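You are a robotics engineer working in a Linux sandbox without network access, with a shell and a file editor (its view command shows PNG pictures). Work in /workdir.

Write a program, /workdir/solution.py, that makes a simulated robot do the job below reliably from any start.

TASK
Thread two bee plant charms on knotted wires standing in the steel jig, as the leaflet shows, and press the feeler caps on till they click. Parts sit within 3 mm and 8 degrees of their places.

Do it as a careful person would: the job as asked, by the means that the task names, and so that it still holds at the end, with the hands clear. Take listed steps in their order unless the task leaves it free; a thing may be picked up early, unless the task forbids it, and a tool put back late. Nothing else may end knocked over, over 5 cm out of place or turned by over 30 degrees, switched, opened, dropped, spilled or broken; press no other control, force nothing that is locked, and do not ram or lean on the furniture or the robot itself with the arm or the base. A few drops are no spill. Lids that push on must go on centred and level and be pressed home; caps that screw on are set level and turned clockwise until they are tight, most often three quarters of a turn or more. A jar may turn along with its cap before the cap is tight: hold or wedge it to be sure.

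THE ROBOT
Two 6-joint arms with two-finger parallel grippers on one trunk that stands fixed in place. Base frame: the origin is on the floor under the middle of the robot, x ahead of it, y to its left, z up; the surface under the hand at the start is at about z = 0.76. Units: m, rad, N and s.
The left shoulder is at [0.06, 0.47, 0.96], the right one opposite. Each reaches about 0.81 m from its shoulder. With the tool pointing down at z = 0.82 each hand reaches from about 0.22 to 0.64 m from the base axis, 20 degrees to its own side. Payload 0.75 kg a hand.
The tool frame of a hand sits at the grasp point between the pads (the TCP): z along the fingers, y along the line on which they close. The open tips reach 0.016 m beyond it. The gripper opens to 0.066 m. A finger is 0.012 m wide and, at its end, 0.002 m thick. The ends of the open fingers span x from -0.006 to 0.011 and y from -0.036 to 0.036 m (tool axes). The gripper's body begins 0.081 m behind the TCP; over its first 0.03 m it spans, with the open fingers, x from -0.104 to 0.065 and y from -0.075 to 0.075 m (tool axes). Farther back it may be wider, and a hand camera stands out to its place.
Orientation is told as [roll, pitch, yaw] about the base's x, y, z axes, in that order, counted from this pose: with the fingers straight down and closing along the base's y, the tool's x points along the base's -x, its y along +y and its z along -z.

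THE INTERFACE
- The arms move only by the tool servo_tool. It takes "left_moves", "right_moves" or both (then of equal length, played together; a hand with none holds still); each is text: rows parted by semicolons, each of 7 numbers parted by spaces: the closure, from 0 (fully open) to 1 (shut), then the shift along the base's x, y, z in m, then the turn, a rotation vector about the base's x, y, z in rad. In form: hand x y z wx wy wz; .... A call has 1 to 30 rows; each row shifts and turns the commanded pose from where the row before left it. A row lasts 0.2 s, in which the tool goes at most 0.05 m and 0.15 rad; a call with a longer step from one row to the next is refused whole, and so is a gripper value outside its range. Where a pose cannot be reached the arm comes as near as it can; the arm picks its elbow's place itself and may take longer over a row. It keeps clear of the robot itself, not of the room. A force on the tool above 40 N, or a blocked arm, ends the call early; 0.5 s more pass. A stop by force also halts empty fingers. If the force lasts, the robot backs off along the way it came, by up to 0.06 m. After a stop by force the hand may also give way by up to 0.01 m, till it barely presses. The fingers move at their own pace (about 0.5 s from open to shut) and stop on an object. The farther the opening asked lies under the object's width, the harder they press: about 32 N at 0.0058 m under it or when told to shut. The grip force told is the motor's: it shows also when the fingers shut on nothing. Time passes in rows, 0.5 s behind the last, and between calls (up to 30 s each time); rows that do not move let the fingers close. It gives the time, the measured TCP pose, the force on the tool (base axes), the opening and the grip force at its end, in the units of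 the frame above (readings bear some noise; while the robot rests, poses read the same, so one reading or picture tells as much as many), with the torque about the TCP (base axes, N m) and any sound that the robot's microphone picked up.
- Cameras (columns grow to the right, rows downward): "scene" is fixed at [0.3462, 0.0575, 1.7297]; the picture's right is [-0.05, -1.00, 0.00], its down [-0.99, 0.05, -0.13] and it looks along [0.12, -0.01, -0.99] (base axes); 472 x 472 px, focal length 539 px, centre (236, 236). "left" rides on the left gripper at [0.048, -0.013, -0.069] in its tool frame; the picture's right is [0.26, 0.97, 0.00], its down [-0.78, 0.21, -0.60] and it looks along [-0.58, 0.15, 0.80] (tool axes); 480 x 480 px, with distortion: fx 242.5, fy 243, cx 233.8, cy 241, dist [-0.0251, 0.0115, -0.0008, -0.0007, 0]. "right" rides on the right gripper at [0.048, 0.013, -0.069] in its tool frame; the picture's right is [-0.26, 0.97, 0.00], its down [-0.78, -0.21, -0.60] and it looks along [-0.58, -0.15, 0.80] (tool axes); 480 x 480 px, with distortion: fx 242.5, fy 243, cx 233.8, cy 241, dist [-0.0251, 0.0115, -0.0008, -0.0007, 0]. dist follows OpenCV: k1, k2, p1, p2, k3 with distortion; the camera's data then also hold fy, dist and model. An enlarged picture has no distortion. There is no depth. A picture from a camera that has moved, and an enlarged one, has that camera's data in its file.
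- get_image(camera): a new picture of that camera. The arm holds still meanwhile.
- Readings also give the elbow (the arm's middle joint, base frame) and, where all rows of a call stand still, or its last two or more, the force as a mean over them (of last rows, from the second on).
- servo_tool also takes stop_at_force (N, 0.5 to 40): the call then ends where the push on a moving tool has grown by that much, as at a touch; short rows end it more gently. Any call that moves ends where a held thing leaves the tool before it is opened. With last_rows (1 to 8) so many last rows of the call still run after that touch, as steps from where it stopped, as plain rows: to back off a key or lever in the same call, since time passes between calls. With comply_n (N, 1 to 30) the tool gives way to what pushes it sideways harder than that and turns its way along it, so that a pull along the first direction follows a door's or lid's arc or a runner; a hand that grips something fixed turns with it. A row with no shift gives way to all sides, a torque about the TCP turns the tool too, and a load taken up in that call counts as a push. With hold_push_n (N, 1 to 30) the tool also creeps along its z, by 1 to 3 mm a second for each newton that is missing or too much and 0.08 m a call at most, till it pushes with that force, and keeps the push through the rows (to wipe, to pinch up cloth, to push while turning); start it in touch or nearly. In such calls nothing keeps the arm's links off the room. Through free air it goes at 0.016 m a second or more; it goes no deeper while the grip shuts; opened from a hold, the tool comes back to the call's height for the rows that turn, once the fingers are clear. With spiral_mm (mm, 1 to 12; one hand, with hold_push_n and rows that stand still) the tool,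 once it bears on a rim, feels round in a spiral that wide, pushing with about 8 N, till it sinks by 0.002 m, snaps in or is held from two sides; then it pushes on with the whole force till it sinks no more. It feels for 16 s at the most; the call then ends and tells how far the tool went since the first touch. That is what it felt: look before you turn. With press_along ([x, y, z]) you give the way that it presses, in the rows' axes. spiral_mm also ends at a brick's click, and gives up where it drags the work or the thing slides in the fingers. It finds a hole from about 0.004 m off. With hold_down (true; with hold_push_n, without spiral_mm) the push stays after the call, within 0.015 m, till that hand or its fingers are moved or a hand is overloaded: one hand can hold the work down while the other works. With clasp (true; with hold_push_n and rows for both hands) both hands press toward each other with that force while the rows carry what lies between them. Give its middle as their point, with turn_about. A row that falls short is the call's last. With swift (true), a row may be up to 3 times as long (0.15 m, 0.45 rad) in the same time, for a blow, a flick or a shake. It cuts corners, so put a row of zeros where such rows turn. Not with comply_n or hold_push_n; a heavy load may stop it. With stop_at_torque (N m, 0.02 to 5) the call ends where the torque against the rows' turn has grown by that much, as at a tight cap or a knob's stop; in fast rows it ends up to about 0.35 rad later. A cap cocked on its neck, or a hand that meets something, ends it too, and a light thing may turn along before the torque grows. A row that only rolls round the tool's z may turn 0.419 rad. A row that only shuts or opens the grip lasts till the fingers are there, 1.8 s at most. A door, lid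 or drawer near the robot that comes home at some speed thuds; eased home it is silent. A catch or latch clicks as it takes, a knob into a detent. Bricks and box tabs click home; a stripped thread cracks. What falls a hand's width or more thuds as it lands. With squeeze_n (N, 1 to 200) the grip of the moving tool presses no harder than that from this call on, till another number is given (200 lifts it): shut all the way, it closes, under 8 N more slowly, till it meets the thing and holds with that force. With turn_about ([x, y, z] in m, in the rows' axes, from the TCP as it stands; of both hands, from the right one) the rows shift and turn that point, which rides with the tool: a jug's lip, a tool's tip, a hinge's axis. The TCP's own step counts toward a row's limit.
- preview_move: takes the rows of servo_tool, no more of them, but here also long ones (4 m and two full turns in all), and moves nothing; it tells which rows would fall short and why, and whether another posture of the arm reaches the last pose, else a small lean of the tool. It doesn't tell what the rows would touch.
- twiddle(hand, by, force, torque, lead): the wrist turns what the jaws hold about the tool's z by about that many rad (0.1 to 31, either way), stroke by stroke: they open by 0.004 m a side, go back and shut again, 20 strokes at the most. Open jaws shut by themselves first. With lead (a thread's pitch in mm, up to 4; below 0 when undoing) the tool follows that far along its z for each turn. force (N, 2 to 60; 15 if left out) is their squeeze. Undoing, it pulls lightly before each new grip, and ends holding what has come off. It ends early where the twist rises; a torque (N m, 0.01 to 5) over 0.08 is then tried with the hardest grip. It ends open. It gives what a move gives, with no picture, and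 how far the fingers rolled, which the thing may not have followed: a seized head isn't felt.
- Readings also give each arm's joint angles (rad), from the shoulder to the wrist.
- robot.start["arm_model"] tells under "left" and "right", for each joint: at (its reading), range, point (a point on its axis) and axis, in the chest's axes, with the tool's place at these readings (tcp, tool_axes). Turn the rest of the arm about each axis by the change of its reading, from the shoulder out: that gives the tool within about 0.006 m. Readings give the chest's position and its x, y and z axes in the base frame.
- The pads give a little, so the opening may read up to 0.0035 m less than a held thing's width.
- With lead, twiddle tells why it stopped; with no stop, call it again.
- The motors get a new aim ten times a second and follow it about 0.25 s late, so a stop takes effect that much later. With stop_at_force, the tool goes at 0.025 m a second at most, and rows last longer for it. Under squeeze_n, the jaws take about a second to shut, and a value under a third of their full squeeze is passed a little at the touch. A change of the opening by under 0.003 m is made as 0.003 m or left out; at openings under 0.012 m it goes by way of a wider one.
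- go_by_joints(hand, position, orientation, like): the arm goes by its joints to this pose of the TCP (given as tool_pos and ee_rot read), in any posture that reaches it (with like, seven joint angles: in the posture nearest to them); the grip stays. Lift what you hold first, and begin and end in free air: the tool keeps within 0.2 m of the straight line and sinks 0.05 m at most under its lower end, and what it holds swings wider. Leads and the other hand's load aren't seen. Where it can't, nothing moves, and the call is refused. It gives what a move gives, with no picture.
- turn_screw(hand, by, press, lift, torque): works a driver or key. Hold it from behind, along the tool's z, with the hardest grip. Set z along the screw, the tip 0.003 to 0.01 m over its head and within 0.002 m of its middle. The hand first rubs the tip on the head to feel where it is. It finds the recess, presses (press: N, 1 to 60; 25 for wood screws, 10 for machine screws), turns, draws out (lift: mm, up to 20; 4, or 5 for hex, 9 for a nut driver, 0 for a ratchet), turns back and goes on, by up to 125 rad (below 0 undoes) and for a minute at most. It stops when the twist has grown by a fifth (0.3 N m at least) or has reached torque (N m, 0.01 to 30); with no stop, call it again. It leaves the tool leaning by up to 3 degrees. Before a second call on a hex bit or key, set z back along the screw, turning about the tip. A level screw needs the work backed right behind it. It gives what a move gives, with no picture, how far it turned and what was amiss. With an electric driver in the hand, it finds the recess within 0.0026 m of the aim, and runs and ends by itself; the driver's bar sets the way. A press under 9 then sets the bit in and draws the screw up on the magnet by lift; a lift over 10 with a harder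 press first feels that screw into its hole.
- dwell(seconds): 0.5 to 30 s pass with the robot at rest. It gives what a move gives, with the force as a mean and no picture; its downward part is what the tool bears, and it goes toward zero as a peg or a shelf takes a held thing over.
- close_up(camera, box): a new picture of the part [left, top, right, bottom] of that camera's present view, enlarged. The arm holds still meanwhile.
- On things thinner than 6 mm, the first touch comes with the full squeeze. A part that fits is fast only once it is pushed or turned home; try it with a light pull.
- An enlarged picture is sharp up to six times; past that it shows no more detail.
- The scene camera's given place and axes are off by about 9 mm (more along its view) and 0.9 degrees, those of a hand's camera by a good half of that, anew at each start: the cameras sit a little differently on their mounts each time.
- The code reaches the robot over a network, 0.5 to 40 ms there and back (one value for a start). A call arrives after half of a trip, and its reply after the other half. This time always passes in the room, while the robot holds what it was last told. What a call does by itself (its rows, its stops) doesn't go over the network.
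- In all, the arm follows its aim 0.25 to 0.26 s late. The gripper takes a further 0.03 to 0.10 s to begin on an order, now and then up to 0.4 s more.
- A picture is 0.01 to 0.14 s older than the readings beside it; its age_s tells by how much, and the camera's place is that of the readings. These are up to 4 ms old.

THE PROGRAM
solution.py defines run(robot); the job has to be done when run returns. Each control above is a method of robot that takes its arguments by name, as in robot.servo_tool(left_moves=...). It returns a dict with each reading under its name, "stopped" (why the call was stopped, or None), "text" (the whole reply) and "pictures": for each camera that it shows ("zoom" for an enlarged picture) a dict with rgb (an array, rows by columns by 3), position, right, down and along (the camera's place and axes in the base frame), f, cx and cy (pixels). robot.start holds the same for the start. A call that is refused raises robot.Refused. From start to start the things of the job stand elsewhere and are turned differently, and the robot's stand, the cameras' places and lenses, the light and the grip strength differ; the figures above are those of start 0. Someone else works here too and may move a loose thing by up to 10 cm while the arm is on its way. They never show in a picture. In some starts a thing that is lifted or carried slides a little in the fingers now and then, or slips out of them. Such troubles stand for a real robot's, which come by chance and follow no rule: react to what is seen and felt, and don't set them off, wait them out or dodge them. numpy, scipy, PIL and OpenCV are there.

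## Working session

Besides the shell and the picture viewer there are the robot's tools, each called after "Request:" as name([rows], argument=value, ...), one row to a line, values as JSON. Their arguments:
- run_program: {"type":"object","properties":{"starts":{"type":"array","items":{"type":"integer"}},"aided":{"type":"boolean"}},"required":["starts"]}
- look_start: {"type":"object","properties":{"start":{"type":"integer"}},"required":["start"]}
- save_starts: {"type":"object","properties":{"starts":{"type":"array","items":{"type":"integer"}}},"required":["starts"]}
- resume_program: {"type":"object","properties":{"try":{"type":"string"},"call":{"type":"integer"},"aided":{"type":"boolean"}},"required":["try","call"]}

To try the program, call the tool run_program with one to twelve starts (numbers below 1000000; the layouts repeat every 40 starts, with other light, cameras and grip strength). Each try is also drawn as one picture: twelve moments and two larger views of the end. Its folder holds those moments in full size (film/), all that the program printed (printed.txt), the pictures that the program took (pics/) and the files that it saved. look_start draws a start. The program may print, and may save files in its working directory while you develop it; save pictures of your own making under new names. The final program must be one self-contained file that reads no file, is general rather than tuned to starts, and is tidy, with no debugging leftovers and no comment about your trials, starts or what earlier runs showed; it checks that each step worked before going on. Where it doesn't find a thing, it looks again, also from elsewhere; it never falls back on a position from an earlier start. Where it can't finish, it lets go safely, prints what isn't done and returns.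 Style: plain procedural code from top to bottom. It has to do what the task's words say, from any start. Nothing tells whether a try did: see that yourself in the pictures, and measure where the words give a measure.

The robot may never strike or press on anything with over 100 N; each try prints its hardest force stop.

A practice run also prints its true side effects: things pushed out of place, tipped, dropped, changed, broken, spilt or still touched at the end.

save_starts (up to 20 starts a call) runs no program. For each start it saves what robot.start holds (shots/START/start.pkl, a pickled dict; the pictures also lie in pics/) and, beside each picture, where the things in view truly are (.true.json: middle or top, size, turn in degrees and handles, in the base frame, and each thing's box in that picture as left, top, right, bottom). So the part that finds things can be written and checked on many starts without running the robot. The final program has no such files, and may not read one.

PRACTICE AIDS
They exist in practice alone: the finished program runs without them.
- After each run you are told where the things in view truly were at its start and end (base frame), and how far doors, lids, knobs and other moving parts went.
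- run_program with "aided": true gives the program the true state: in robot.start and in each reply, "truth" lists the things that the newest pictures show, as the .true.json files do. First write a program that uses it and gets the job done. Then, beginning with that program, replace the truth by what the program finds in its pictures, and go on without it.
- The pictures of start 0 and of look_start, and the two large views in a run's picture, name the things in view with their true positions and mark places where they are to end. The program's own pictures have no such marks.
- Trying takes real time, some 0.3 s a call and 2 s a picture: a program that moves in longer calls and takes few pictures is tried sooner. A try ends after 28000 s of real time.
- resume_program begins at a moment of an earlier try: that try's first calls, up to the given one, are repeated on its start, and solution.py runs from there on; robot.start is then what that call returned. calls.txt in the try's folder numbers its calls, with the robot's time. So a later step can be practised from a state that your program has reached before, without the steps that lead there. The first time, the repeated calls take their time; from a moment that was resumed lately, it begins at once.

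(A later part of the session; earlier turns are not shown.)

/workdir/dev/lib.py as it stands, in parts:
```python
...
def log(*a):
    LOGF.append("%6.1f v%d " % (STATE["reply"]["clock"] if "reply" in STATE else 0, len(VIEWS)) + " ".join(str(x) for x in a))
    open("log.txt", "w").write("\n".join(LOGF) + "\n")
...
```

```bash
cd /workdir; ls runs | tail -14; for s in 41 44 45 47 49 51 53 56 58 67 69 71; do echo "== $s"; grep -E "reseat|LEAN|END (wings|head|cap)|LOST|cpu" runs/032_start$s/log.txt | awk '/LEAN/{printf "%s L%s=%s; ", $1,$4, gensub(/.*\] ([0-9.]+) \[.*\] \[.*/,"\\1",1); next} {print}' | cut -c1-250; done 2>&1 | head -230
```

```text
030_start31
031_start20
032_start41
032_start44
032_start45
032_start47
032_start49
032_start51
032_start53
032_start56
032_start58
032_start67
032_start69
032_start71
== 41
3052.3 v333 reseat head is turned by 6 degrees 0.5408163265308144
3525.4 v376 reseat cap is turned by 7 degrees 0.8673469387757126
4101.7 L0=3.3; 4101.7 L1=3.22; 4101.7 v429 reseat cap stands 3.3 mm aside 0.5408163265308146
4253.6 L1=4.02; 4253.6 L0=2.53; 4253.6 v442 reseat cap stands 4.0 mm aside 0.5408163271621832
4397.9 L0=2.79; 4397.9 L1=2.86; 4397.9 v455 reseat cap stands 2.8 mm aside 0.6632653061226512
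4541.8 L1=3.35; 4541.8 L0=2.51; 4541.8 v469 reseat cap stands 3.3 mm aside 0.5408163270582661
4694.6 L0=3.03; 4694.6 L1=3.63; 4694.6 v482 reseat cap stands 3.0 mm aside 0.5408163265308146
4842.2 L1=3.53; 4842.2 L0=3.33; 4842.2 v496 reseat cap stands 3.5 mm aside 0.6632653067317277
4997.9 L0=3.18; 4997.9 L1=2.45; 4997.9 v509 reseat cap stands 3.2 mm aside 0.5408163265308146
5169.0 L1=2.99; 5169.0 L0=2.16; 5180.9 v524 END wings [ 12.93  32.62 111.28] yaw -6.6 tilt 1.3
5180.9 v524 END head [ 12.75  32.55 121.07] yaw -6.0 tilt 2.1
5180.9 v524 END cap [ 11.72  32.03 134.21] yaw -0.1 tilt 1.1
5180.9 v524 END wings [ 11.31 -37.11 111.16] yaw 2.3 tilt 1.3
5180.9 v524 END head [ 11.85 -37.12 121.37] yaw -1.2 tilt 2.0
5180.9 v524 END cap [ 11.1  -37.2  134.08] yaw -0.0 tilt 1.4
5180.9 v524 cpu 703.126243782 wall 5856.036822795868
== 44
2843.2 v276 reseat head is turned by -6 degrees 0.5408163265308144
3359.1 L0=3.17; 3359.1 L1=2.1; 3359.1 v334 reseat cap stands 3.2 mm aside 0.6632653061226512
3478.1 L1=2.96; 3478.1 L0=2.39; 3478.1 v347 reseat cap stands 3.0 mm aside 0.6452372803068557
3639.9 L0=3.29; 3639.9 L1=3.34; 3639.9 v362 reseat cap stands 3.3 mm aside 0.5408163265308146
3759.3 L1=3.12; 3759.3 L0=2.36; 3759.3 v375 reseat cap stands 3.1 mm aside 0.6456229341464249
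3877.9 L0=3.11; 3877.9 L1=3.07; 3877.9 v388 reseat cap stands 3.1 mm aside 0.5408163265308146
4009.0 L1=3.34; 4009.0 L0=1.94; 4009.0 v401 reseat cap stands 3.3 mm aside 0.6468372578635607
4127.1 L0=2.59; 4127.1 L1=1.73; 4136.5 v414 END wings [  9.91  36.92 111.6 ] yaw 178.6 tilt 1.3
4136.5 v414 END head [ 10.35  37.3  120.97] yaw -0.7 tilt 1.4
4136.5 v414 END cap [ 10.51  36.79 134.62] yaw -2.6 tilt 1.0
4136.5 v414 END wings [  8.41 -35.53 111.32] yaw -179.5 tilt 0.8
4136.5 v414 END head [  9.18 -35.82 121.33] yaw -0.4 tilt 1.5
4136.5 v414 END cap [  8.56 -36.32 134.19] yaw 1.9 tilt 0.8
4136.5 v414 cpu 588.506843911 wall 4650.3420469760895
== 45
2816.9 L0=3.26; 2816.9 L1=3.03; 2816.9 v313 reseat cap stands 3.3 mm aside 0.6452372803068557
2983.0 L1=3.21; 2983.0 L0=2.02; 2983.0 v327 reseat cap stands 3.2 mm aside 0.5408163265308146
3112.6 L0=1.92; 3112.6 L1=2.79; 3112.6 v340 reseat cap stands 2.8 mm aside 0.5408163265308146
3251.6 L0=2.01; 3251.6 L1=2.8; 3251.6 v353 reseat cap stands 2.8 mm aside 0.5408163265308146
3394.9 L0=2.87; 3394.9 L1=3.49; 3394.9 v366 reseat cap stands 2.9 mm aside 0.6452372803068557
3556.2 L1=3.84; 3556.2 L0=2.83; 3556.2 v380 reseat cap stands 3.8 mm aside 0.5408163265308144
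3685.6 L0=3.18; 3685.6 L1=2.42; 3685.6 v393 reseat cap stands 3.2 mm aside 0.6452372803068557
3819.1 L1=2.88; 3819.1 L0=1.34; 3826.9 v406 END wings [ 10.73  34.9  111.78] yaw 0.6 tilt 0.5
3826.9 v406 END head [ 11.32  35.27 121.32] yaw 3.2 tilt 0.5
3826.9 v406 END cap [ 11.69  34.81 133.91] yaw -1.3 tilt 0.4
3826.9 v406 END wings [ 13.07 -35.39 111.88] yaw 3.2 tilt 1.0
3826.9 v406 END head [ 13.45 -35.87 121.51] yaw 4.2 tilt 0.7
3826.9 v406 END cap [ 13.51 -35.05 134.56] yaw -177.6 tilt 1.2
3826.9 v406 cpu 509.296764904 wall 4374.754711389542
== 47
3136.9 v318 reseat cap is turned by 71 degrees 0.8408163265363343
3227.9 v328 reseat cap is turned by 30 degrees 0.8408163265360968
3312.2 v338 reseat wings is turned by -72 degrees 4.367346938775713
3413.7 v348 reseat wings is turned by -32 degrees 4.178948705152878
3490.9 v356 reseat wings is turned by -32 degrees 5.136976922834785
3678.1 L0=3.07; 3678.1 L1=2.19; 3678.1 v381 reseat cap stands 3.1 mm aside 0.5408163265308146
3801.8 L1=2.57; 3801.8 L0=2.75; 3801.8 v394 reseat cap stands 2.7 mm aside 0.5408163265308146
3924.4 L1=2.48; 3924.4 L0=1.87; 3933.7 v407 END wings [ 11.12  36.09 111.99] yaw -2.9 tilt 1.6
3933.7 v407 END head [ 10.82  36.63 121.53] yaw -3.2 tilt 0.8
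3933.7 v407 END cap [ 11.03  36.38 134.82] yaw 177.3 tilt 1.2
3933.7 v407 END wings [ 11.26 -36.31 111.83] yaw -1.2 tilt 1.2
3933.7 v407 END head [ 11.4  -36.77 121.51] yaw -1.0 tilt 1.7
3933.7 v407 END cap [ 11.04 -36.82 134.02] yaw 3.3 tilt 1.3
3933.7 v407 cpu 582.316599769 wall 4450.295470952988
== 49
3066.1 L1=2.65; 3066.1 L0=2.23; 3066.1 v325 reseat cap stands 2.7 mm aside 0.6452372803179114
3197.9 L0=3.0; 3197.9 L1=3.29; 3197.9 v338 reseat cap stands 3.0 mm aside 0.5408163265308146
3318.5 L1=3.48; 3318.5 L0=3.12; 3318.5 v351 reseat cap stands 3.5 mm aside 0.7676862599087944
3459.5 L0=2.56; 3459.5 L1=1.96; 3468.7 v365 END wings [ 14.03  35.56 111.71] yaw -0.5 tilt 0.8
3468.7 v365 END head [ 14.56  35.9  121.51] yaw 1.7 tilt 0.9
3468.7 v365 END cap [ 14.72  36.03 134.78] yaw 179.2 tilt 1.6
3468.7 v365 END wings [ 12.2  -37.84 112.  ] yaw 2.0 tilt 1.0
3468.7 v365 END head [ 11.99 -37.27 121.87] yaw -0.0 tilt 1.2
3468.7 v365 END cap [ 12.94 -37.55 134.2 ] yaw -178.0 tilt 0.9
3468.7 v365 cpu 471.617431819 wall 3887.2646963596344
== 51
2310.0 v251 reseat cap is turned by -22 degrees 0.6452372803068557
2395.9 v260 reseat wings is turned by 21 degrees 4.163265306122651
2853.3 L1=3.09; 2853.3 L0=3.05; 2853.3 v309 reseat cap stands 3.1 mm aside 0.5408163265308146
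2996.9 L0=3.02; 2996.9 L1=3.32; 2996.9 v322 reseat cap stands 3.0 mm aside 0.6452372803068557
3137.7 L1=3.64; 3137.7 L0=2.92; 3137.7 v335 reseat cap stands 3.6 mm aside 0.5408163265308146
3269.7 L0=3.75; 3269.7 L1=3.34; 3269.7 v349 reseat cap stands 3.7 mm aside 0.6452372803068557
3392.2 L1=3.9; 3392.2 L0=3.53; 3392.2 v362 reseat cap stands 3.9 mm aside 0.6452372803068557
3543.9 L0=3.25; 3543.9 L1=3.52; 3543.9 v376 reseat cap stands 3.2 mm aside 0.594430500727938
3666.7 L1=3.09; 3666.7 L0=2.36; 3666.7 v389 reseat cap stands 3.1 mm aside 0.6666747783886248
3824.8 L0=2.46; 3824.8 L1=3.27; 3832.9 v405 END wings [ 11.74  32.65 111.59] yaw 177.2 tilt 1.1
3832.9 v405 END head [ 12.44  33.32 121.61] yaw -1.7 tilt 0.9
3832.9 v405 END cap [ 12.35  32.56 134.68] yaw -2.0 tilt 0.8
3832.9 v405 END wings [ 12.29 -36.63 111.91] yaw 3.8 tilt 1.4
3832.9 v405 END head [  6.5  -35.07 121.88] yaw 1.4 tilt 0.9
3832.9 v405 END cap [ 13.24 -36.42 134.12] yaw 3.3 tilt 1.6
3832.9 v405 cpu 507.490551903 wall 4561.396037578583
== 53
1831.0 v195 LOST wings 0.0
2894.6 v300 reseat cap is turned by 18 degrees 0.7676862598986923
2985.6 v309 reseat wings is turned by -19 degrees 4.8439510689833325
3167.8 L1=2.43; 3167.8 L0=2.86; 3167.8 v334 reseat cap stands 2.9 mm aside 0.6452372803068557
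3307.8 L1=2.39; 3307.8 L0=2.23; 3320.5 v347 END wings [  8.75  33.26 111.54] yaw -2.7 tilt 1.4
3320.5 v347 END head [  9.7   33.43 120.96] yaw -1.2 tilt 1.4
3320.5 v347 END cap [  9.38  33.44 133.9 ] yaw 179.5 tilt 1.1
3320.5 v347 END wings [ 10.55 -37.33 111.11] yaw -0.2 tilt 1.4
3320.5 v347 END head [ 11.52 -36.99 120.82] yaw -4.9 tilt 1.5
3320.5 v347 END cap [ 11.73 -37.41 133.53] yaw 179.9 tilt 1.3
3320.5 v347 cpu 463.610507527 wall 3697.7590935230255
== 56
2470.6 v273 reseat head is turned by -8 degrees 0.5408163265308144
3215.9 L0=3.35; 3215.9 L1=3.08; 3215.9 v352 reseat cap stands 3.3 mm aside 0.5890798567911377
3336.2 L1=3.35; 3336.2 L0=2.39; 3336.2 v365 reseat cap stands 3.3 mm aside 0.5408163265308146
3457.1 L0=2.78; 3457.1 L1=2.43; 3457.1 v378 reseat cap stands 2.8 mm aside 0.6452372803068557
3589.6 L1=3.01; 3589.6 L0=1.8; 3589.6 v391 reseat cap stands 3.0 mm aside 0.5408163265308146
3717.0 L0=2.8; 3717.0 L1=3.26; 3717.0 v404 reseat cap stands 2.8 mm aside 0.6083914475178382
3851.5 L1=3.64; 3851.5 L0=2.71; 3851.5 v417 reseat cap stands 3.6 mm aside 0.5408163265308146
3971.5 L0=3.08; 3971.5 L1=2.23; 3971.5 v430 reseat cap stands 3.1 mm aside 0.616825781377943
4121.1 L1=2.55; 4121.1 L0=2.83; 4132.0 v444 END wings [  8.48  38.4  111.67] yaw 0.5 tilt 1.0
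4132.0 v444 END head [  9.09  38.09 121.13] yaw 1.9 tilt 1.3
4132.0 v444 END cap [  8.76  38.54 133.82] yaw -179.8 tilt 1.2
4132.0 v444 END wings [  8.14 -31.58 111.72] yaw -179.3 tilt 1.0
4132.0 v444 END head [  8.66 -31.81 120.96] yaw 1.0 tilt 1.3
4132.0 v444 END cap [  8.49 -30.83 134.11] yaw -178.0 tilt 1.1
4132.0 v444 cpu 586.870304739 wall 4814.093637466431
== 58
2877.6 L0=3.24; 2877.6 L1=2.3; 2877.6 v320 reseat cap stands 3.2 mm aside 0.6452372803068557
3009.4 L1=2.74; 3009.4 L0=3.42; 3009.4 v333 reseat cap stands 2.7 mm aside 0.5408163265308146
3129.9 L0=3.26; 3129.9 L1=1.99; 3129.9 v346 reseat cap stands 3.3 mm aside 0.6452372803068557
3277.0 L1=2.56; 3277.0 L0=3.02; 3277.0 v359 reseat cap stands 3.0 mm aside 0.6452372803068557
3433.4 L1=3.08; 3433.4 L0=2.13; 3433.4 v373 reseat cap stands 3.1 mm aside 0.5408163265308146
3561.8 L0=2.82; 3561.8 L1=2.13; 3561.8 v386 reseat cap stands 2.8 mm aside 0.6452372803068557
3724.7 L1=2.63; 3724.7 L0=2.18; 3724.7 v400 reseat cap stands 2.6 mm aside 0.5408163265308146
3837.4 L0=2.94; 3837.4 L1=2.71; 3846.7 v413 END wings [ 12.38  35.73 111.61] yaw -0.6 tilt 0.7
3846.7 v413 END head [ 12.65  36.15 121.22] yaw -4.3 tilt 2.3
3846.7 v413 END cap [ 12.48  36.11 133.76] yaw 179.6 tilt 1.0
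3846.7 v413 END wings [ 10.01 -30.71 111.81] yaw 1.8 tilt 1.9
3846.7 v413 END head [ 10.6  -30.49 121.36] yaw 1.2 tilt 1.5
3846.7 v413 END cap [ 10.37 -29.89 134.42] yaw -179.4 tilt 1.7
3846.7 v413 cpu 497.654980609 wall 4402.629195928574
== 67
4871.8 L1=1.74; 4871.8 L0=2.68; 4871.8 v477 reseat cap stands 2.7 mm aside 0.6452372803068557
5021.9 L1=2.15; 5021.9 L0=2.69; 5021.9 v490 reseat cap stands 2.7 mm aside 0.5709876155241378
5148.2 L1=2.31; 5148.2 L0=1.69; 5156.3 v503 END wings [ 12.25  36.04 111.05] yaw -0.7 tilt 0.9
5156.3 v503 END head [ 13.18  36.55 120.89] yaw 0.0 tilt 1.1
5156.3 v503 END cap [ 12.5   36.94 133.82] yaw -179.4 tilt 1.2
5156.3 v503 END wings [ 11.67 -36.15 111.55] yaw 0.5 tilt 0.9
5156.3 v503 END head [ 11.83 -36.39 121.05] yaw -2.0 tilt 1.2
5156.3 v503 END cap [ 11.94 -36.41 134.02] yaw 1.0 tilt 0.8
5156.3 v503 cpu 865.600919171 wall 5298.964830875397
== 69
1880.4 v212 reseat head is turned by 6 degrees 0.5408163265308144
2838.8 v297 LOST cap 0.0
3161.4 L1=2.77; 3161.4 L0=2.04; 3161.4 v335 reseat cap stands 2.8 mm aside 0.5408163265308146
3304.9 L0=2.24; 3304.9 L1=3.07; 3304.9 v348 reseat cap stands 3.1 mm aside 0.5408163265308146
3438.4 L0=2.98; 3438.4 L1=1.96; 3438.4 v361 reseat cap stands 3.0 mm aside 0.5542627558308022
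3570.8 L1=2.56; 3570.8 L0=2.94; 3570.8 v374 reseat cap stands 2.9 mm aside 0.7676862598986923
3714.3 L1=2.72; 3714.3 L0=2.73; 3714.3 v387 reseat cap stands 2.7 mm aside 0.5408163265308146
3842.2 L0=2.67; 3842.2 L1=1.72; 3842.2 v400 reseat cap stands 2.7 mm aside 0.5408163265308146
3969.6 L1=2.07; 3969.6 L0=2.08; 3979.2 v413 END wings [ 13.39  40.88 111.67] yaw -2.3 tilt 0.6
3979.2 v413 END head [ 14.79  40.74 121.53] yaw -0.2 tilt 0.9
3979.2 v413 END cap [ 14.27  40.1  134.29] yaw -0.5 tilt 1.1
3979.2 v413 END wings [  9.67 -30.41 111.46] yaw -178.7 tilt 1.9
3979.2 v413 END head [  8.51 -30.98 121.58] yaw 1.7 tilt 0.9
3979.2 v413 END cap [  9.65 -30.16 134.73] yaw -178.9 tilt 1.0
3979.2 v413 cpu 514.076420836 wall 4749.49635386467
== 71
2596.2 v267 reseat head is turned by 6 degrees 0.835407931380367
3243.7 L1=2.31; 3243.7 L0=3.09; 3243.7 v335 reseat cap stands 3.1 mm aside 0.6452372803068557
3378.4 L1=2.2; 3378.4 L0=2.81; 3378.4 v348 reseat cap stands 2.8 mm aside 0.7676862598986923
3516.0 L1=2.63; 3516.0 L0=2.3; 3516.0 v361 reseat cap stands 2.6 mm aside 0.5408163265308146
3660.4 L0=2.21; 3660.4 L1=2.51; 3669.7 v374 END wings [ 13.79  34.   111.57] yaw -3.0 tilt 0.9
3669.7 v374 END head [ 13.71  34.17 120.69] yaw -1.6 tilt 13.2
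3669.7 v374 END cap [ 13.2   33.81 133.76] yaw -1.9 tilt 1.1
3669.7 v374 END wings [ 16.2  -33.34 111.66] yaw 1.1 tilt 1.0
3669.7 v374 END head [ 16.48 -33.65 121.49] yaw 0.5 tilt 0.8
3669.7 v374 END cap [ 16.55 -32.88 134.37] yaw -179.6 tilt 1.0
3669.7 v374 cpu 480.784963453 wall 4136.8775243759155
```

```bash
cd /workdir; grep -n "JIG_TOP\b.*=\|^WIRE\|^SEATS\|^DROPS\|^HOLES\|KNOT" src/15_room.py src/25_shapes.py | head; cat > dev/lean1.py <<'E'
import re,sys,numpy as np
np.set_printoptions(precision=1,suppress=True,sign=' ',floatmode='fixed')
def vecs(l): return [np.array(x.replace(',',' ').split(),float) for x in re.findall(r'\[([^\]]*)\]',l)]
for s in (41,44,45,47,49,51,53,56,58,67,69,71):
    L=open(f'/workdir/runs/032_start{s}/log.txt').read().split('\n')
    states={0:[[]],1:[[]]}; moves={0:[],1:[]}
    for i,l in enumerate(L):
        if ' LEAN ' in l: states[int(l.split()[3])][-1].append(vecs(l)[0][:2])
        if ' stood ' in l:
            h=0 if vecs(L[i+1])[0][1]>0 else 1
            w=[x for x in L[i+2:i+14] if 'glide' in x]
            jump=max([np.linalg.norm(vecs(x)[0]) for x in w[:4]]+[0])
            moves[h].append((vecs(l)[0],vecs(l)[1],jump)); states[h].append([])
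    for h in (0,1):
        for k,(m,hd,jump) in enumerate(moves[h]):
            if not states[h][k] or not states[h][k+1]: continue
            a=np.mean(states[h][k],0); b=np.mean(states[h][k+1],0); hd=hd[:2]; pr=np.array([-hd[1],hd[0]])
            print(s,h,'before',a,'%.1f'%np.linalg.norm(a),'moved along %.1f side %4.1f up %.1f'%(m[:2]@hd,m[:2]@pr,m[2]),'after',b,'%.1f n%d'%(np.linalg.norm(b),len(states[h][k+1])),'along %4.1f side %4.1f'%(b@hd,b@pr),'jump %.1f'%jump)
E
python dev/lean1.py
```

```text
src/15_room.py:6:JIG_MIDDLE, JIG, JIG_TOP = np.array([10.0, 0.0]), np.array([24.0, 55.0]), 38.0
src/25_shapes.py:6:SEATS = dict(wire=135.3, tail=73.4, body=89.4, collar=104.3, wings=112.3, head=122.3, cap=133.6)
src/25_shapes.py:25:HOLES, COUNTERSINK = (35.0, -35.0), 2.6  # the holes lie along the jig's y
src/25_shapes.py:26:WIRE, KNOT = 121.0, (-71.8, -66.9)  # the wire's frame lies at its top
src/25_shapes.py:55:        knot = [(z, 2.7) for z in KNOT]
src/25_shapes.py:57:                    balls=np.array([(0, 0, z, 1.5) for z in np.linspace(-WIRE + 1.5, 0, 21)] + [(0, 0, np.mean(KNOT), 3.5)]))
41 0 before [-1.3 -3.0] 3.3 moved along 4.6 side -0.2 up 0.8 after [ 1.5  2.2] 2.6 n2 along  2.6 side -0.5 jump 4.7
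41 0 before [ 1.5  2.2] 2.6 moved along 4.1 side  0.4 up 2.2 after [-1.9 -2.0] 2.8 n2 along  2.6 side -0.8 jump 2.6
41 0 before [-1.9 -2.0] 2.8 moved along 4.6 side  0.3 up 1.6 after [ 2.4  2.2] 3.3 n2 along  3.2 side -0.3 jump 5.8
41 0 before [ 2.4  2.2] 3.3 moved along 4.5 side  1.4 up 1.6 after [-0.8 -2.0] 2.2 n1 along  2.0 side  0.8 jump 1.3
41 1 before [ 3.2  1.6] 3.6 moved along 4.0 side  0.8 up -0.3 after [ 2.8 -1.3] 3.1 n2 along -1.9 side  2.4 jump 0.4
41 1 before [ 2.8 -1.3] 3.1 moved along 3.5 side -3.0 up -0.4 after [ 3.1  1.8] 3.6 n2 along -2.4 side -2.6 jump 1.9
41 1 before [ 3.1  1.8] 3.6 moved along 6.3 side  0.1 up 0.2 after [-1.2 -2.4] 2.7 n2 along  2.2 side  1.6 jump 6.1
44 0 before [ 0.1 -3.2] 3.2 moved along 4.9 side -0.1 up 1.6 after [ 0.7  2.8] 2.8 n2 along  2.7 side -0.7 jump 0.6
44 0 before [ 0.7  2.8] 2.8 moved along 5.0 side  0.5 up 1.0 after [ 1.1 -2.5] 2.7 n2 along  2.1 side  1.8 jump 1.2
44 0 before [ 1.1 -2.5] 2.7 moved along 4.4 side -0.8 up 1.4 after [ 0.7  2.1] 2.2 n2 along  1.5 side -1.6 jump 0.6
44 1 before [-2.5 -0.3] 2.5 moved along 4.5 side  0.7 up 2.0 after [ 3.2  0.0] 3.2 n2 along  3.1 side -0.9 jump 4.3
44 1 before [ 3.2  0.0] 3.2 moved along 1.6 side -2.2 up 0.1 after [ 3.2  0.5] 3.2 n2 along -3.2 side -0.4 jump 2.6
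44 1 before [ 3.2  0.5] 3.2 moved along 4.3 side -1.0 up -0.6 after [-1.4 -0.9] 1.7 n1 along  1.6 side  0.7 jump 1.0
45 0 before [-0.9 -3.1] 3.3 moved along 5.2 side -0.4 up 0.0 after [ 1.9  1.0] 2.1 n4 along  1.5 side -1.5 jump 2.8
45 0 before [ 1.9  1.0] 2.1 moved along 0.7 side  1.2 up -0.0 after [ 1.3  2.7] 3.0 n2 along -1.8 side -2.4 jump 0.4
45 0 before [ 1.3  2.7] 3.0 moved along 4.8 side  1.0 up 0.5 after [ 0.2 -1.3] 1.3 n1 along  1.1 side  0.7 jump 1.3
45 1 before [ 1.2 -2.9] 3.1 moved along 4.8 side -0.8 up 1.5 after [ 1.5  2.4] 2.8 n1 along  1.7 side -2.2 jump 1.2
45 1 before [ 1.5  2.4] 2.8 moved along 4.5 side  0.3 up 2.2 after [ 0.2 -2.8] 2.8 n1 along  2.2 side  1.7 jump 1.3
45 1 before [ 0.2 -2.8] 2.8 moved along 5.6 side  0.1 up 2.4 after [ 0.0  3.7] 3.7 n2 along  3.7 side -0.3 jump 1.7
45 1 before [ 0.0  3.7] 3.7 moved along 4.6 side  0.5 up 0.8 after [ 2.3 -1.4] 2.6 n2 along  1.3 side  2.3 jump 1.5
47 0 before [-1.3 -2.8] 3.1 moved along 5.5 side  0.0 up 0.7 after [ 1.1  2.5] 2.7 n1 along  2.8 side  0.1 jump 2.2
47 0 before [ 1.1  2.5] 2.7 moved along 4.2 side  0.6 up 0.1 after [-1.3  1.3] 1.9 n1 along -0.7 side -1.7 jump 2.3
49 0 before [-2.2 -1.3] 2.6 moved along 4.5 side  0.5 up 2.9 after [ 2.5  1.3] 2.8 n2 along  2.8 side  0.2 jump 3.5
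49 1 before [-2.6  0.4] 2.6 moved along 4.2 side  0.8 up 2.4 after [ 3.1 -1.3] 3.4 n2 along  3.3 side -0.8 jump 4.9
49 1 before [ 3.1 -1.3] 3.4 moved along 3.0 side -2.2 up -0.1 after [ 0.9 -1.7] 2.0 n1 along -1.4 side  1.3 jump 2.7
51 0 before [-1.8  2.5] 3.0 moved along 4.7 side  0.6 up 1.1 after [ 3.1  1.0] 3.3 n2 along  0.8 side  3.2 jump 1.5
51 0 before [ 3.1  1.0] 3.3 moved along 5.3 side  3.3 up -0.3 after [-0.2 -3.4] 3.4 n2 along  1.7 side  2.9 jump 2.2
51 0 before [-0.2 -3.4] 3.4 moved along 4.8 side -1.0 up -0.0 after [ 1.9 -1.5] 2.4 n2 along -1.2 side -2.1 jump 7.8
51 1 before [ 1.3  2.8] 3.1 moved along 3.1 side  0.8 up -0.5 after [ 1.8  2.9] 3.4 n2 along -3.4 side  0.5 jump 0.2
51 1 before [ 1.8  2.9] 3.4 moved along 7.1 side  1.7 up -0.1 after [ 1.0 -3.4] 3.6 n2 along  2.8 side  2.3 jump 2.6
51 1 before [ 1.0 -3.4] 3.6 moved along 5.2 side  0.1 up -0.2 after [-3.1  1.2] 3.3 n2 along  2.2 side  2.4 jump 2.7
51 1 before [-3.1  1.2] 3.3 moved along 4.4 side  0.5 up 2.1 after [ 3.2 -0.5] 3.3 n1 along  3.2 side  0.8 jump 9.1
53 0 before [-2.1  2.0] 2.9 moved along 5.5 side -0.9 up 0.9 after [-1.0 -2.0] 2.2 n1 along  0.6 side -2.1 jump 0.2
56 0 before [-3.3 -0.5] 3.4 moved along 4.9 side -0.2 up 0.9 after [ 0.5 -2.5] 2.6 n2 along  0.1 side -2.6 jump 4.1
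56 0 before [ 0.5 -2.5] 2.6 moved along 4.2 side -1.2 up -0.1 after [-1.9  1.0] 2.1 n2 along  1.3 side  1.7 jump 1.9
56 0 before [-1.9  1.0] 2.1 moved along 4.5 side -1.3 up 2.4 after [ 2.3 -1.8] 2.9 n2 along  2.5 side -1.3 jump 0.7
56 0 before [ 2.3 -1.8] 2.9 moved along 4.0 side -0.4 up -0.2 after [ 2.1  1.9] 2.8 n1 along -0.7 side -2.7 jump 0.6
56 1 before [-1.0 -3.1] 3.2 moved along 5.0 side  0.4 up 3.4 after [-1.5  2.3] 2.7 n2 along  1.7 side  2.1 jump 1.1
56 1 before [-1.5  2.3] 2.7 moved along 5.2 side  0.4 up 0.9 after [ 1.9 -2.8] 3.4 n2 along  3.4 side -0.0 jump 4.2
56 1 before [ 1.9 -2.8] 3.4 moved along 5.5 side -0.4 up 0.3 after [ 0.2  2.4] 2.4 n2 along  2.0 side -1.3 jump 1.4
58 0 before [-1.9 -2.6] 3.2 moved along 4.7 side  0.4 up 1.0 after [ 2.7  2.0] 3.3 n2 along  3.2 side -1.0 jump 4.3
58 0 before [ 2.7  2.0] 3.3 moved along 4.6 side  1.7 up -0.3 after [ 2.0 -2.3] 3.0 n1 along -0.2 side  3.0 jump 1.3
58 0 before [ 2.0 -2.3] 3.0 moved along 4.1 side -2.0 up -0.2 after [ 1.0  2.2] 2.4 n2 along  1.0 side -2.2 jump 0.9
58 0 before [ 1.0  2.2] 2.4 moved along 4.2 side  0.9 up -0.1 after [ 2.2 -1.0] 2.5 n2 along -0.5 side  2.4 jump 1.6
58 1 before [ 0.8 -2.4] 2.5 moved along 4.9 side  0.6 up 0.5 after [-0.8  2.4] 2.5 n3 along  2.5 side  0.1 jump 1.7
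58 1 before [-0.8  2.4] 2.5 moved along 4.4 side  0.1 up 1.5 after [ 1.3 -1.9] 2.4 n2 along  2.3 side  0.6 jump 1.8
58 1 before [ 1.3 -1.9] 2.4 moved along 4.0 side -0.0 up 2.1 after [-0.0  2.7] 2.7 n1 along  2.4 side -1.2 jump 2.1
67 0 before [-1.0  2.5] 2.7 moved along 4.4 side  0.5 up 1.9 after [ 0.9 -2.5] 2.7 n1 along  2.7 side -0.1 jump 1.3
67 0 before [ 0.9 -2.5] 2.7 moved along 4.2 side -1.4 up -0.1 after [ 1.1  1.3] 1.7 n1 along  0.9 side -1.4 jump 5.4
69 0 before [-1.0 -2.2] 2.4 moved along 4.8 side -1.6 up 0.1 after [ 2.7  1.2] 2.9 n1 along  1.9 side -2.2 jump 7.7
69 0 before [ 2.7  1.2] 2.9 moved along 3.2 side  2.8 up -0.2 after [-1.3 -2.4] 2.7 n2 along  2.1 side  1.7 jump 2.8
69 0 before [-1.3 -2.4] 2.7 moved along 4.2 side -0.7 up 0.9 after [ 2.1  0.2] 2.1 n1 along  1.1 side -1.8 jump 3.1
69 1 before [ 1.6 -2.3] 2.8 moved along 5.9 side -1.5 up 1.8 after [-1.3  2.8] 3.1 n1 along  3.0 side -0.4 jump 1.1
69 1 before [-1.3  2.8] 3.1 moved along 4.8 side -0.4 up 0.7 after [ 0.7 -2.3] 2.4 n3 along  2.4 side -0.3 jump 2.8
69 1 before [ 0.7 -2.3] 2.4 moved along 4.4 side -0.5 up 0.1 after [-1.7 -0.9] 1.9 n2 along -0.2 side  1.9 jump 1.2
71 0 before [-2.2 -2.1] 3.1 moved along 5.2 side  0.5 up 1.5 after [ 2.1  1.8] 2.8 n1 along  2.8 side -0.2 jump 9.2
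71 0 before [ 2.1  1.8] 2.8 moved along 4.2 side  2.2 up 0.1 after [ 0.6 -2.1] 2.2 n2 along  0.9 side  2.0 jump 1.8
71 1 before [-2.0 -1.2] 2.4 moved along 4.6 side -0.1 up 1.6 after [ 2.5  0.4] 2.5 n1 along  2.4 side -0.6 jump 1.0
```

```bash
cd /workdir; grep -v glide runs/032_start71/log.txt | awk '/===== head/{p=1} /===== cap/{p=0} p' | cut -c1-250; grep "head" runs/032_start71/log.txt | tail -22 | cut -c1-200
```

```text
2092.2 v217 ===== head 0 256 wall 2285
2117.2 v219 inspect head [ 92.01 115.14   6.97] yaw -86.5 tilt 99.5 0.83 [0.8  0.83] 112 [42. 14.  0. 29. 12.] [15. 44.]
2133.2 v220   eyes [ 92.13 115.     6.72] yaw -86.9 tilt 99.1 0.8 [58. 14.  8. 41. 16.] 22 60
2153.4 v222 inspect head [  83.   -240.44    6.05] yaw 147.4 tilt 0.6 0.7 [0.65 0.73] 99 [56.  0. 15. -0. 14.] [14. 15.]
2160.2 v223   eyes [  83.01 -240.52    5.99] yaw 147.8 tilt 0.6 0.73 [79.  0. 27. 13. 21.] 26 41
2160.2 v223 options [(inf, 'left', array([ 92., 115.]), 0), (inf, 'left', array([ 92., 115.]), 1), (3.8, 'right', array([  83., -241.]), 0), (3.7, 'right', array([  83., -241.]), 1)]
2160.2 v223 grasp head right [  83.01 -240.52    5.99] yaw 147.8 tilt 0.6 width 13 open 22 cost 1.3 tool z [-0.19  0.47 -0.86] x [ 0.32 -0.8  -0.51]
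2174.8 v224   refit head [  82.87 -240.76    6.58] yaw 147.5 tilt 1.0 [ 0.56  0.04 -0.36 -0.14 -0.23  0.59] [0.77] 69
2176.9 v225   refit head [  82.66 -240.6     6.32] yaw 147.4 tilt 1.0 [-0.04  0.11 -0.02 -0.15 -0.25  0.1 ] [0.74] 65
2180.8 v225   at grip [ 0.08  0.44 -0.44] [-4.2, -0.8, 1.3]
2183.0 v225   shut 12.6 15.4
2208.6 v226   aligned [ 0.09 -0.67  0.69] 0.25 46
2212.1 v227   aligned [ 0.94 -0.92 -0.  ] 0.25 65
2212.1 v228   refit head [-76.67  50.16 202.9 ] yaw 85.4 tilt 107.9 [ 0.09  0.92  0.48  0.32 -0.31  0.17] [0.73 0.86 0.84] 170
2212.1 v228   respun [-76.67  50.15 202.9 ] yaw 85.4 tilt 107.9 [51. 22. 12. 17. 40.] 28 47
2212.1 v228   studied [-76.67  50.15 202.9 ] yaw 85.4 tilt 107.9 [ 0.76  0.11  0.7   0.17  0.09 -0.45] [0.73 0.86 0.84] 170 [51. 22. 12. 17. 40.]
2212.1 v228 direct 0.6231696005806947
2212.1 v228 thread head right 1 0 tool z [ 0.42 -0.29 -0.86] x [-0.7   0.5  -0.51]
2236.5 v230   aligned [ 0.02  0.05 -0.09] 0.25 91
2236.5 v230   refit head [ 12.02 -32.59 146.65] yaw -0.1 tilt 0.8 [ 0.38 -0.09 -0.56 -0.06  0.02  0.04] [0.86 0.83] 130
2236.5 v230   kept [0.86 0.82] 129 [-0.21  0.04]
2236.5 v230   refit wings [  9.33 -33.57 111.28] yaw -0.1 tilt 1.7 [ 0.09 -0.16  0.51 -0.18  0.57 -0.44] [0.83 0.9 ] 176
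2236.5 v230   wire [  9.   -33.19 134.11] yaw 0.1 tilt 0.9 [0.79 0.86] [20.8 36. ] 32
2239.0 v232   aligned [ 0.04  0.11 -0.28] 0.25 92
2239.0 v232   refit head [  9.22 -34.08 145.14] yaw -0.5 tilt 2.7 [ 2.27  1.8  -0.83 -0.09  0.08  0.15] [0.85 0.86] 133
2239.0 v232   kept [0.84 0.85] 129 [-0.33  0.17]
2239.0 v232   refit wings [  9.68 -33.77 111.37] yaw -0.2 tilt 1.8 [ 0.07 -0.6   0.35  0.32 -0.22 -0.91] [0.83 0.89] 178
2239.0 v232   wire [  9.13 -33.26 134.89] yaw 0.1 tilt 0.8 [0.8  0.85] [22.  36.8] 33
2246.2 v234   aligned [0.01 0.27 0.11] 0.25 94
2246.2 v234   refit head [  9.93 -32.62 137.63] yaw -0.7 tilt 2.5 [ 1.27  2.08 -1.03 -0.08  0.03  0.17] [0.86 0.81] 127
2246.2 v234   kept [0.83 0.78] 122 [-0.36  0.23]
2246.2 v234   refit wings [ 10.18 -33.3  111.15] yaw -0.1 tilt 1.7 [-0.34 -0.31  0.5   0.71  0.3  -1.13] [0.83 0.92] 203
2246.2 v234   wire [  9.67 -32.64 135.28] yaw 0.2 tilt 1.3 [0.8  0.86] [13.6 28.8] 25
2246.2 v234   in True [ 0.32 -0.05 -3.85] [4.5, 5.7, 1.3]
2252.2 v234   home [ 11.27 -34.41 123.94] yaw 0.6 tilt 0.5 [4.6, 6.0, 0.7]
2254.5 v234   withdraw [-0.32  0.38  0.86] [ 1.11  3.02  5.82  6.68  8.11  8.45 11.47 15.   12.19]
2278.6 v236 inspect head [  8.37 -33.22 121.23] yaw 0.8 tilt 1.0 0.81 [0.84 0.76] 150 [49.  0. 12. 28. 23.] [38. 50.]
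2278.6 v236 ===== head 1 283 wall 2480
2278.6 v236 options [(inf, 'left', array([ 92., 115.]), 0)]
2278.6 v236 slides head [(-0.9, array([-35., -23.])), (-0.7, array([-25., -16.])), (-0.5, array([-23.,  20.])), (-0.0, array([-17., -11.])), (1.0, array([-15.,  13.])), (12.2, array([17., 11.])), (12.9, array([ 15., -13.])), (inf, array([ 23., -20.])
2278.6 v236 SLIDE [-35.35 -22.69   0.  ] right 0.1 [  54. -101.   24.] tool z [ 0.    0.5  -0.87] x [-0.   -0.87 -0.5 ]
2302.3 v236   block [  53.53 -100.52   25.18] 21.8
2302.3 v236    drag [-41.24 -26.47   0.  ] -90.1 [-2.5, -1.3, 4.1] [-0.16, -0.11, -0.08] 21.8
2303.8 v236    drag [-41.19 -26.24  -0.15] -89.8 [9.1, 4.2, 4.1] [0.02, 0.02, 0.2] 21.8
2305.3 v236    drag [-40.36 -25.88  -0.1 ] -89.8 [13.3, 7.9, 1.2] [-0.15, -0.12, 0.04] 21.8
2306.8 v236    drag [-36.86 -24.45  -0.06] -90.2 [14.0, 8.3, 0.7] [-0.12, -0.13, -0.08] 21.8
2308.4 v236    drag [-33.3  -22.56  -0.15] -90.4 [13.8, 8.9, -0.3] [-0.1, -0.32, -0.17] 21.8
2309.9 v236    drag [-29.97 -20.76   0.05] -90.6 [14.7, 8.6, 0.3] [-0.11, -0.08, -0.09] 21.8
2311.4 v236    drag [-26.2  -18.83  -0.09] -90.7 [13.6, 8.9, -0.5] [-0.08, -0.17, -0.14] 21.8
2312.9 v236    drag [-23.8  -17.38  -0.05] -90.8 [14.6, 8.2, 0.1] [0.02, -0.33, -0.24] 21.8
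2314.5 v236    drag [-20.5  -15.58  -0.25] -91.0 [14.2, 8.7, -0.1] [0.02, -0.3, -0.3] 22.1
2316.0 v236    drag [-16.18 -12.96  -0.22] -91.3 [13.4, 8.2, -0.1] [-0.08, -0.15, -0.28] 22.1
2317.5 v236    drag [-13.47 -11.36  -0.08] -91.5 [13.5, 8.8, 0.0] [-0.06, -0.16, -0.27] 22.1
2319.1 v236    drag [-10.07  -9.34  -0.41] -91.7 [13.2, 8.3, 0.1] [0.02, -0.23, -0.39] 22.1
2320.6 v236    drag [-6.05 -7.03 -0.31] -91.9 [13.6, 9.0, 0.4] [-0.01, -0.08, -0.3] 22.1
2322.1 v236    drag [-3.28 -5.25 -0.3 ] -92.2 [13.1, 8.9, -0.3] [-0.05, -0.05, -0.3] 22.3
2323.6 v236    drag [-0.6  -3.52 -0.45] -92.3 [12.8, 9.0, 0.2] [-0.04, -0.01, -0.36] 22.3
2325.2 v236    drag [ 2.44 -1.62 -0.44] -92.4 [12.4, 8.4, 0.3] [-0.03, -0.01, -0.35] 22.3
2326.5 v236   board now [-32.12 -19.66  -0.  ] yaw -1.3 tilt 0.0 []
2327.4 v236   withdraw [-0.07 -0.04  1.  ] [ 6.72  6.87  7.1   7.01  6.97  9.17 13.75 15.   15.  ]
2381.7 v243   follow 4.11 -6.5 -5.5 [10.2  3.  11.5  6.6  7.   4.2 10.8]
2381.7 v243   board now [-25.17 -14.82  -0.  ] yaw -5.4 tilt 0.0 []
2397.8 v245 inspect head [109.66 146.19   7.11] yaw -80.5 tilt 98.8 0.81 [0.76 0.83] 126 [48. 20.  0. 29. 16.] [14. 43.]
2404.8 v246   eyes [109.83 146.02   7.02] yaw -80.7 tilt 99.1 0.81 [73. 20.  9. 43. 19.] 28 71
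2404.8 v246 options [(8.8, 'left', array([110., 146.]), 0)]
2404.8 v246 grasp head left [109.83 146.02   7.02] yaw -80.7 tilt 99.1 width 13 open 19 cost 3.4 tool z [ 0.38 -0.19 -0.9 ] x [0.91 0.23 0.34]
2410.2 v247   refit head [110.33 146.16   6.82] yaw -80.9 tilt 98.9 [ 0.06 -0.13 -0.1   0.49  0.14 -0.2 ] [0.8] 19
2414.3 v248   refit head [110.87 146.27   6.67] yaw -82.2 tilt 99.4 [ 0.06  0.49 -1.48  0.54  0.07 -0.27] [0.73] 39
2421.0 v248   at grip [-1.16 -1.2   0.23] [-4.2, 2.5, 5.0]
2435.8 v249   refit head [110.6  146.31   6.55] yaw -81.8 tilt 99.4 [-0.07  0.01  0.41 -0.28 -0.03 -0.3 ] [0.8] 36
2448.0 v249   at grip [-0.83 -1.45  0.5 ] [1.1, -1.2, 5.7]
2449.3 v249   shut 12.8 13.6
2476.8 v250   aligned [-0.54  0.29  0.99] 0.25 77
2481.8 v251   aligned [-0.57  0.1   0.65] 0.25 45
2481.8 v252   refit head [-58.43  58.59 196.86] yaw -12.4 tilt 113.8 [-0.11  0.69 -0.47  0.2  -0.07 -0.53] [0.79 0.86 0.89] 107
2481.8 v252   respun [-58.41  58.58 196.86] yaw -12.3 tilt 113.7 [59. 37.  0.  7.  1.] 2 4
2493.6 v253   aligned [-0.58  0.05  0.61] 0.25 74
2493.6 v253   respun [-58.44  58.62 196.94] yaw -12.9 tilt 65.6 [50.  0. 40. 11.  5.] 9 25
2493.6 v253   studied [-58.44  58.62 196.94] yaw -12.9 tilt 65.6 [  4.37 177.69 -12.56  -0.46  -0.8    2.43] [0.77 0.76 0.77 0.34] 114 [50.  0. 40. 11.  5.]
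2493.6 v253 direct 0.05555555555555553
2493.6 v253 thread head left 0 0 tool z [-0.05 -0.84 -0.54] x [ 0.01  0.54 -0.84]
2519.1 v255   aligned [-0.32  1.17  0.67] 0.25 18
2519.1 v255   refit head [  9.49  38.42 154.31] yaw 3.6 tilt 15.3 [  0.68 -15.58   3.52   0.98   1.8    0.64] [0.85 0.73] 77
2519.1 v255   kept [0.57 0.4 ] 6 [ 0.29 -0.29]
2519.1 v255   SLID
2519.1 v255   refit wings [ 12.33  33.52 111.42] yaw 1.3 tilt 1.6 [ 0.07 -0.04  0.4   3.27 -0.28  0.05] [0.69 0.82] 120
2519.1 v255   wire [ 12.33  33.46 135.  ] yaw 0.2 tilt 1.1 [0.81 0.85] [41.6 27.6] 38
2526.9 v257   aligned [-0.49  1.7  -0.12] 0.25 48
2526.9 v257   refit head [ 10.93  33.73 146.33] yaw -0.5 tilt 1.3 [ 1.39 -0.63 -0.81 -0.02  0.12  0.05] [0.86 0.82] 76
2526.9 v257   kept [0.85 0.81] 81 [ 0.02 -0.19]
2526.9 v257   refit wings [ 12.69  33.   111.88] yaw 1.0 tilt 1.3 [ 0.13 -1.72  0.04  0.71 -0.8  -0.4 ] [0.66 0.84] 127
2526.9 v257   wire [ 12.85  32.9  139.5 ] yaw 0.2 tilt 1.3 [0.77 0.76] [52.8 35.2] 43
2531.9 v259   aligned [-0.15  0.47 -0.13] 0.25 40
2531.9 v259   refit head [ 11.83  32.67 141.64] yaw -0.7 tilt 0.5 [ 0.63 -0.07 -1.17 -0.02  0.87  0.22] [0.85 0.82] 65
2531.9 v259   kept [0.84 0.8 ] 79 [-0.13 -0.85]
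2531.9 v259   refit wings [ 13.08  31.69 111.52] yaw 1.1 tilt 2.1 [ 1.03 -1.36  0.17  0.76 -1.73 -0.75] [0.62 0.85] 135
2531.9 v259   wire [ 13.23  31.16 137.77] yaw 0.3 tilt 2.2 [0.82 0.83] [43.6 26.8] 39
2531.9 v259   in True [-1.33  0.43  0.19] [-3.2, 2.1, 6.4]
2541.9 v261   aligned [-0.5   1.87  0.07] 0.25 44
2541.9 v261   refit head [ 12.91  32.02 163.16] yaw -0.2 tilt 2.1 [ 1.83 -1.67 -0.44 -0.02  0.1   0.12] [0.85 0.8 ] 73
2541.9 v261   kept [0.84 0.78] 76 [-0.13 -0.01]
2541.9 v261   refit wings [ 13.72  32.47 112.05] yaw -0.9 tilt 1.2 [-1.27 -2.24 -1.95  1.08  0.42 -0.18] [0.63 0.8 ] 90
2541.9 v261   wire [ 14.12  32.33 135.05] yaw 0.3 tilt 2.1 [0.85 0.82] [46.  28.4] 42
2552.3 v263   aligned [-0.38  1.43  0.05] 0.25 47
2552.3 v263   refit head [ 15.63  32.74 147.92] yaw 0.2 tilt 2.7 [ 1.18 -0.64  0.01  0.01  0.13  0.05] [0.85 0.81] 76
2552.3 v263   kept [0.84 0.81] 80 [ 0.04 -0.16]
2552.3 v263   refit wings [ 13.91  32.8  111.92] yaw 0.8 tilt 1.6 [-0.22 -2.88 -0.26  0.52 -0.1  -0.31] [0.64 0.82] 120
2552.3 v263   wire [ 14.29  32.67 135.23] yaw 0.4 tilt 1.9 [0.83 0.84] [46.  29.2] 42
2560.7 v265   aligned [-0.13  0.6   0.17] 0.25 43
2560.7 v265   refit head [ 16.14  33.51 136.22] yaw -0.1 tilt 3.0 [-0.83  0.56 -0.44  0.01  0.83  0.14] [0.78 0.81] 62
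2560.7 v265   kept [0.78 0.79] 75 [-0.21 -0.71]
2560.7 v265   refit wings [ 14.92  33.27 111.77] yaw 1.4 tilt 1.3 [-0.07 -1.21  0.25  1.39  0.1  -0.46] [0.61 0.87] 148
2560.7 v265   wire [ 15.96  33.16 137.74] yaw 0.4 tilt 2.8 [0.74 0.82] [29.6 20.4] 25
2560.7 v265   in True [ 0.53 -0.7  -5.1 ] [-0.8, -0.2, 1.7]
2567.6 v265   home [ 11.93  35.41 120.16] yaw 1.0 tilt 3.1 [5.8, -3.6, 6.2]
2570.1 v265   withdraw [0.2  0.47 0.86] [ 3.36  4.24  5.11  6.24  7.86 10.5  13.32 15.   15.  ]
2596.2 v267 inspect head [ 14.97  35.31 121.51] yaw 5.7 tilt 12.4 0.78 [0.82 0.72] 148 [45.  0.  7. 30. 27.] [38. 54.]
2596.2 v267 reseat head is turned by 6 degrees 0.835407931380367
2596.2 v267 grasp head right [ 14.97  35.31 121.51] yaw 5.7 tilt 12.4 width 13 open 22 cost 0.3 tool z [ 0.24  0.16 -0.96] x [-0.17 -0.96 -0.21]
2608.4 v268   refit head [ 14.93  35.04 121.01] yaw 6.6 tilt 10.6 [ 0.97  2.06  1.15 -0.05 -0.27 -0.51] [0.72] 51
2618.1 v269   refit head [ 14.57  34.62 121.32] yaw 6.8 tilt 10.7 [ 0.44  0.05  0.29 -0.26 -0.29  0.02] [0.69] 52
2621.9 v269   at grip [ 0.75 -0.38  0.01] [2.6, 1.2, 0.7]
2623.5 v269   shut 12.4 11.5
2623.5 v270   refit head [ 13.85  34.97 121.56] yaw -28.1 tilt 11.2 [-0.09 -0.55 -0.17 -0.8   0.21  0.44] [0.58] 23
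2623.5 v270   refit head [ 13.84  34.98 121.56] yaw -16.4 tilt 11.0 [ 0.14 -0.31  0.02 -0.82  0.23  0.44] [0.57] 22
2623.5 v270   refit head [ 13.95  34.98 121.54] yaw 4.8 tilt 11.7 [-1.3  -1.55  9.31 -0.71  0.22  0.42] [0.74] 49
2623.5 v270   refit head [ 14.01  35.11 121.3 ] yaw 6.8 tilt 10.9 [ 0.07 -0.18  0.01 -0.65  0.35  0.19] [0.74] 50
2623.5 v270   refit head [ 13.76  34.95 121.49] yaw 8.2 tilt 8.8 [ 3.36  4.14 -9.53 -0.9   0.2   0.37] [0.73] 50
2623.5 v270   refit head [ 14.02  35.46 121.16] yaw 19.1 tilt 11.7 [ 6.11  2.82 -9.67 -0.64  0.7   0.04] [0.55] 11
2623.5 v270   refit head [ 14.75  33.95 121.33] yaw 42.2 tilt 11.3 [-0.14 -0.74  0.41  0.09 -0.81  0.21] [0.32] 5
2623.5 v270   regripped [ 14.01  35.11 121.3 ] yaw 6.8 tilt 10.9 [ 14.66  34.75 121.12]
2627.7 v270   home [  9.67  34.72 121.51] yaw 0.3 tilt 10.2 [0.9, 0.8, 0.5]
2628.8 v270   withdraw [ 0.09 -0.42  0.9 ] [ 0.89  1.9   2.66  3.15  3.55  5.82  9.45 13.57 15.  ]
2646.5 v272 inspect head [ 10.75  34.85 121.22] yaw 0.3 tilt 14.1 0.76 [0.79 0.71] 146 [47.  0.  2. 32. 23.] [42. 47.]
2664.8 v274 inspect wings [ 11.64  34.99 111.95] yaw -1.2 tilt 1.9 0.9 [0.85 0.92] 173 [17.  0.  0.  4.  0. 32. 33. 45. 41.] [ 0. inf]
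2685.2 v276 inspect wings [ 10.76  35.32 111.35] yaw -1.5 tilt 1.1 0.88 [0.93 0.77] 155 [14.  0.  0.  3.  5. 30. 26. 38. 39.] [ 0. inf]
2704.9 v278 inspect head [ 11.02  34.93 121.24] yaw -0.3 tilt 15.0 0.78 [0.84 0.69] 147 [47.  0.  7. 22. 31.] [40. 54.]
2722.4 v280 inspect wings [ 12.93 -32.42 111.93] yaw 0.1 tilt 1.7 0.92 [0.93 0.89] 164 [11.  0.  0.  1.  1. 36. 32. 43. 40.] [ 0. inf]
2737.8 v282 inspect head [ 12.83 -31.41 121.24] yaw 1.1 tilt 1.7 0.83 [0.87 0.76] 168 [44.  0. 15. 26. 34.] [49. 68.]
2623.5 v270   refit head [ 13.84  34.98 121.56] yaw -16.4 tilt 11.0 [ 0.14 -0.31  0.02 -0.82  0.23  0.44] [0.57] 22
2623.5 v270   refit head [ 13.95  34.98 121.54] yaw 4.8 tilt 11.7 [-1.3  -1.55  9.31 -0.71  0.22  0.42] [0.74] 49
2623.5 v270   refit head [ 14.01  35.11 121.3 ] yaw 6.8 tilt 10.9 [ 0.07 -0.18  0.01 -0.65  0.35  0.19] [0.74] 50
2623.5 v270   refit head [ 13.76  34.95 121.49] yaw 8.2 tilt 8.8 [ 3.36  4.14 -9.53 -0.9   0.2   0.37] [0.73] 50
2623.5 v270   refit head [ 14.02  35.46 121.16] yaw 19.1 tilt 11.7 [ 6.11  2.82 -9.67 -0.64  0.7   0.04] [0.55] 11
2623.5 v270   refit head [ 14.75  33.95 121.33] yaw 42.2 tilt 11.3 [-0.14 -0.74  0.41  0.09 -0.81  0.21] [0.32] 5
2646.5 v272 inspect head [ 10.75  34.85 121.22] yaw 0.3 tilt 14.1 0.76 [0.79 0.71] 146 [47.  0.  2. 32. 23.] [42. 47.]
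2704.9 v278 inspect head [ 11.02  34.93 121.24] yaw -0.3 tilt 15.0 0.78 [0.84 0.69] 147 [47.  0.  7. 22. 31.] [40. 54.]
2737.8 v282 inspect head [ 12.83 -31.41 121.24] yaw 1.1 tilt 1.7 0.83 [0.87 0.76] 168 [44.  0. 15. 26. 34.] [49. 68.]
2867.6 v293   refit head [ 12.6  -31.27 121.34] yaw 0.3 tilt 1.1 [ 0.26  0.84 -0.84 -0.23  0.14  0.09] [0.72 0.85] 136
2876.0 v295   refit head [ 12.39 -31.49 121.08] yaw -0.5 tilt 1.7 [ 0.13 -0.53 -1.52  0.11  0.36 -1.16] [0.77 0.86] 147
2883.7 v297   refit head [ 12.05 -32.17 121.07] yaw 0.1 tilt 1.1 [ 1.2  -1.66 -0.9   0.   -0.25 -1.18] [0.8  0.86] 144
3085.7 v313   refit head [ 13.47  35.84 120.91] yaw 2.4 tilt 16.7 [ 0.11 -1.63  2.67  2.45  0.91 -0.33] [0.82 0.57] 103
3089.5 v315   refit head [ 11.13  35.52 120.65] yaw 0.6 tilt 10.9 [  1.15 -12.6    0.96  -2.55   0.36  -1.6 ] [0.87 0.52] 112
3097.9 v317   refit head [ 11.61  35.28 121.15] yaw 2.0 tilt 12.7 [ -0.43 -12.93   2.19   0.45   0.19  -1.15] [0.88 0.56] 105
3158.2 v323 inspect head [ 11.09  35.12 120.97] yaw -0.1 tilt 12.9 0.81 [0.85 0.75] 157 [41.  0. 11. 28. 34.] [43. 65.]
3194.9 v329 inspect head [ 12.84 -34.53 121.47] yaw 0.7 tilt 1.7 0.8 [0.79 0.79] 153 [47.  0. 15. 26. 27.] [37. 70.]
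3342.7 v344 inspect head [ 16.12  38.3  121.49] yaw 0.1 tilt 14.0 0.76 [0.75 0.75] 139 [39.  0.  9. 27. 24.] [40. 59.]
3482.2 v357 inspect head [ 13.71  34.17 120.69] yaw -1.6 tilt 13.2 0.79 [0.83 0.73] 142 [35.  0. 11. 31. 23.] [42. 53.]
3614.3 v370 inspect head [ 16.48 -33.65 121.49] yaw 0.5 tilt 0.8 0.87 [0.87 0.84] 184 [46.  0. 19. 32. 37.] [50. 58.]
3669.7 v374 END head [ 13.71  34.17 120.69] yaw -1.6 tilt 13.2
3669.7 v374 END head [ 16.48 -33.65 121.49] yaw 0.5 tilt 0.8
```

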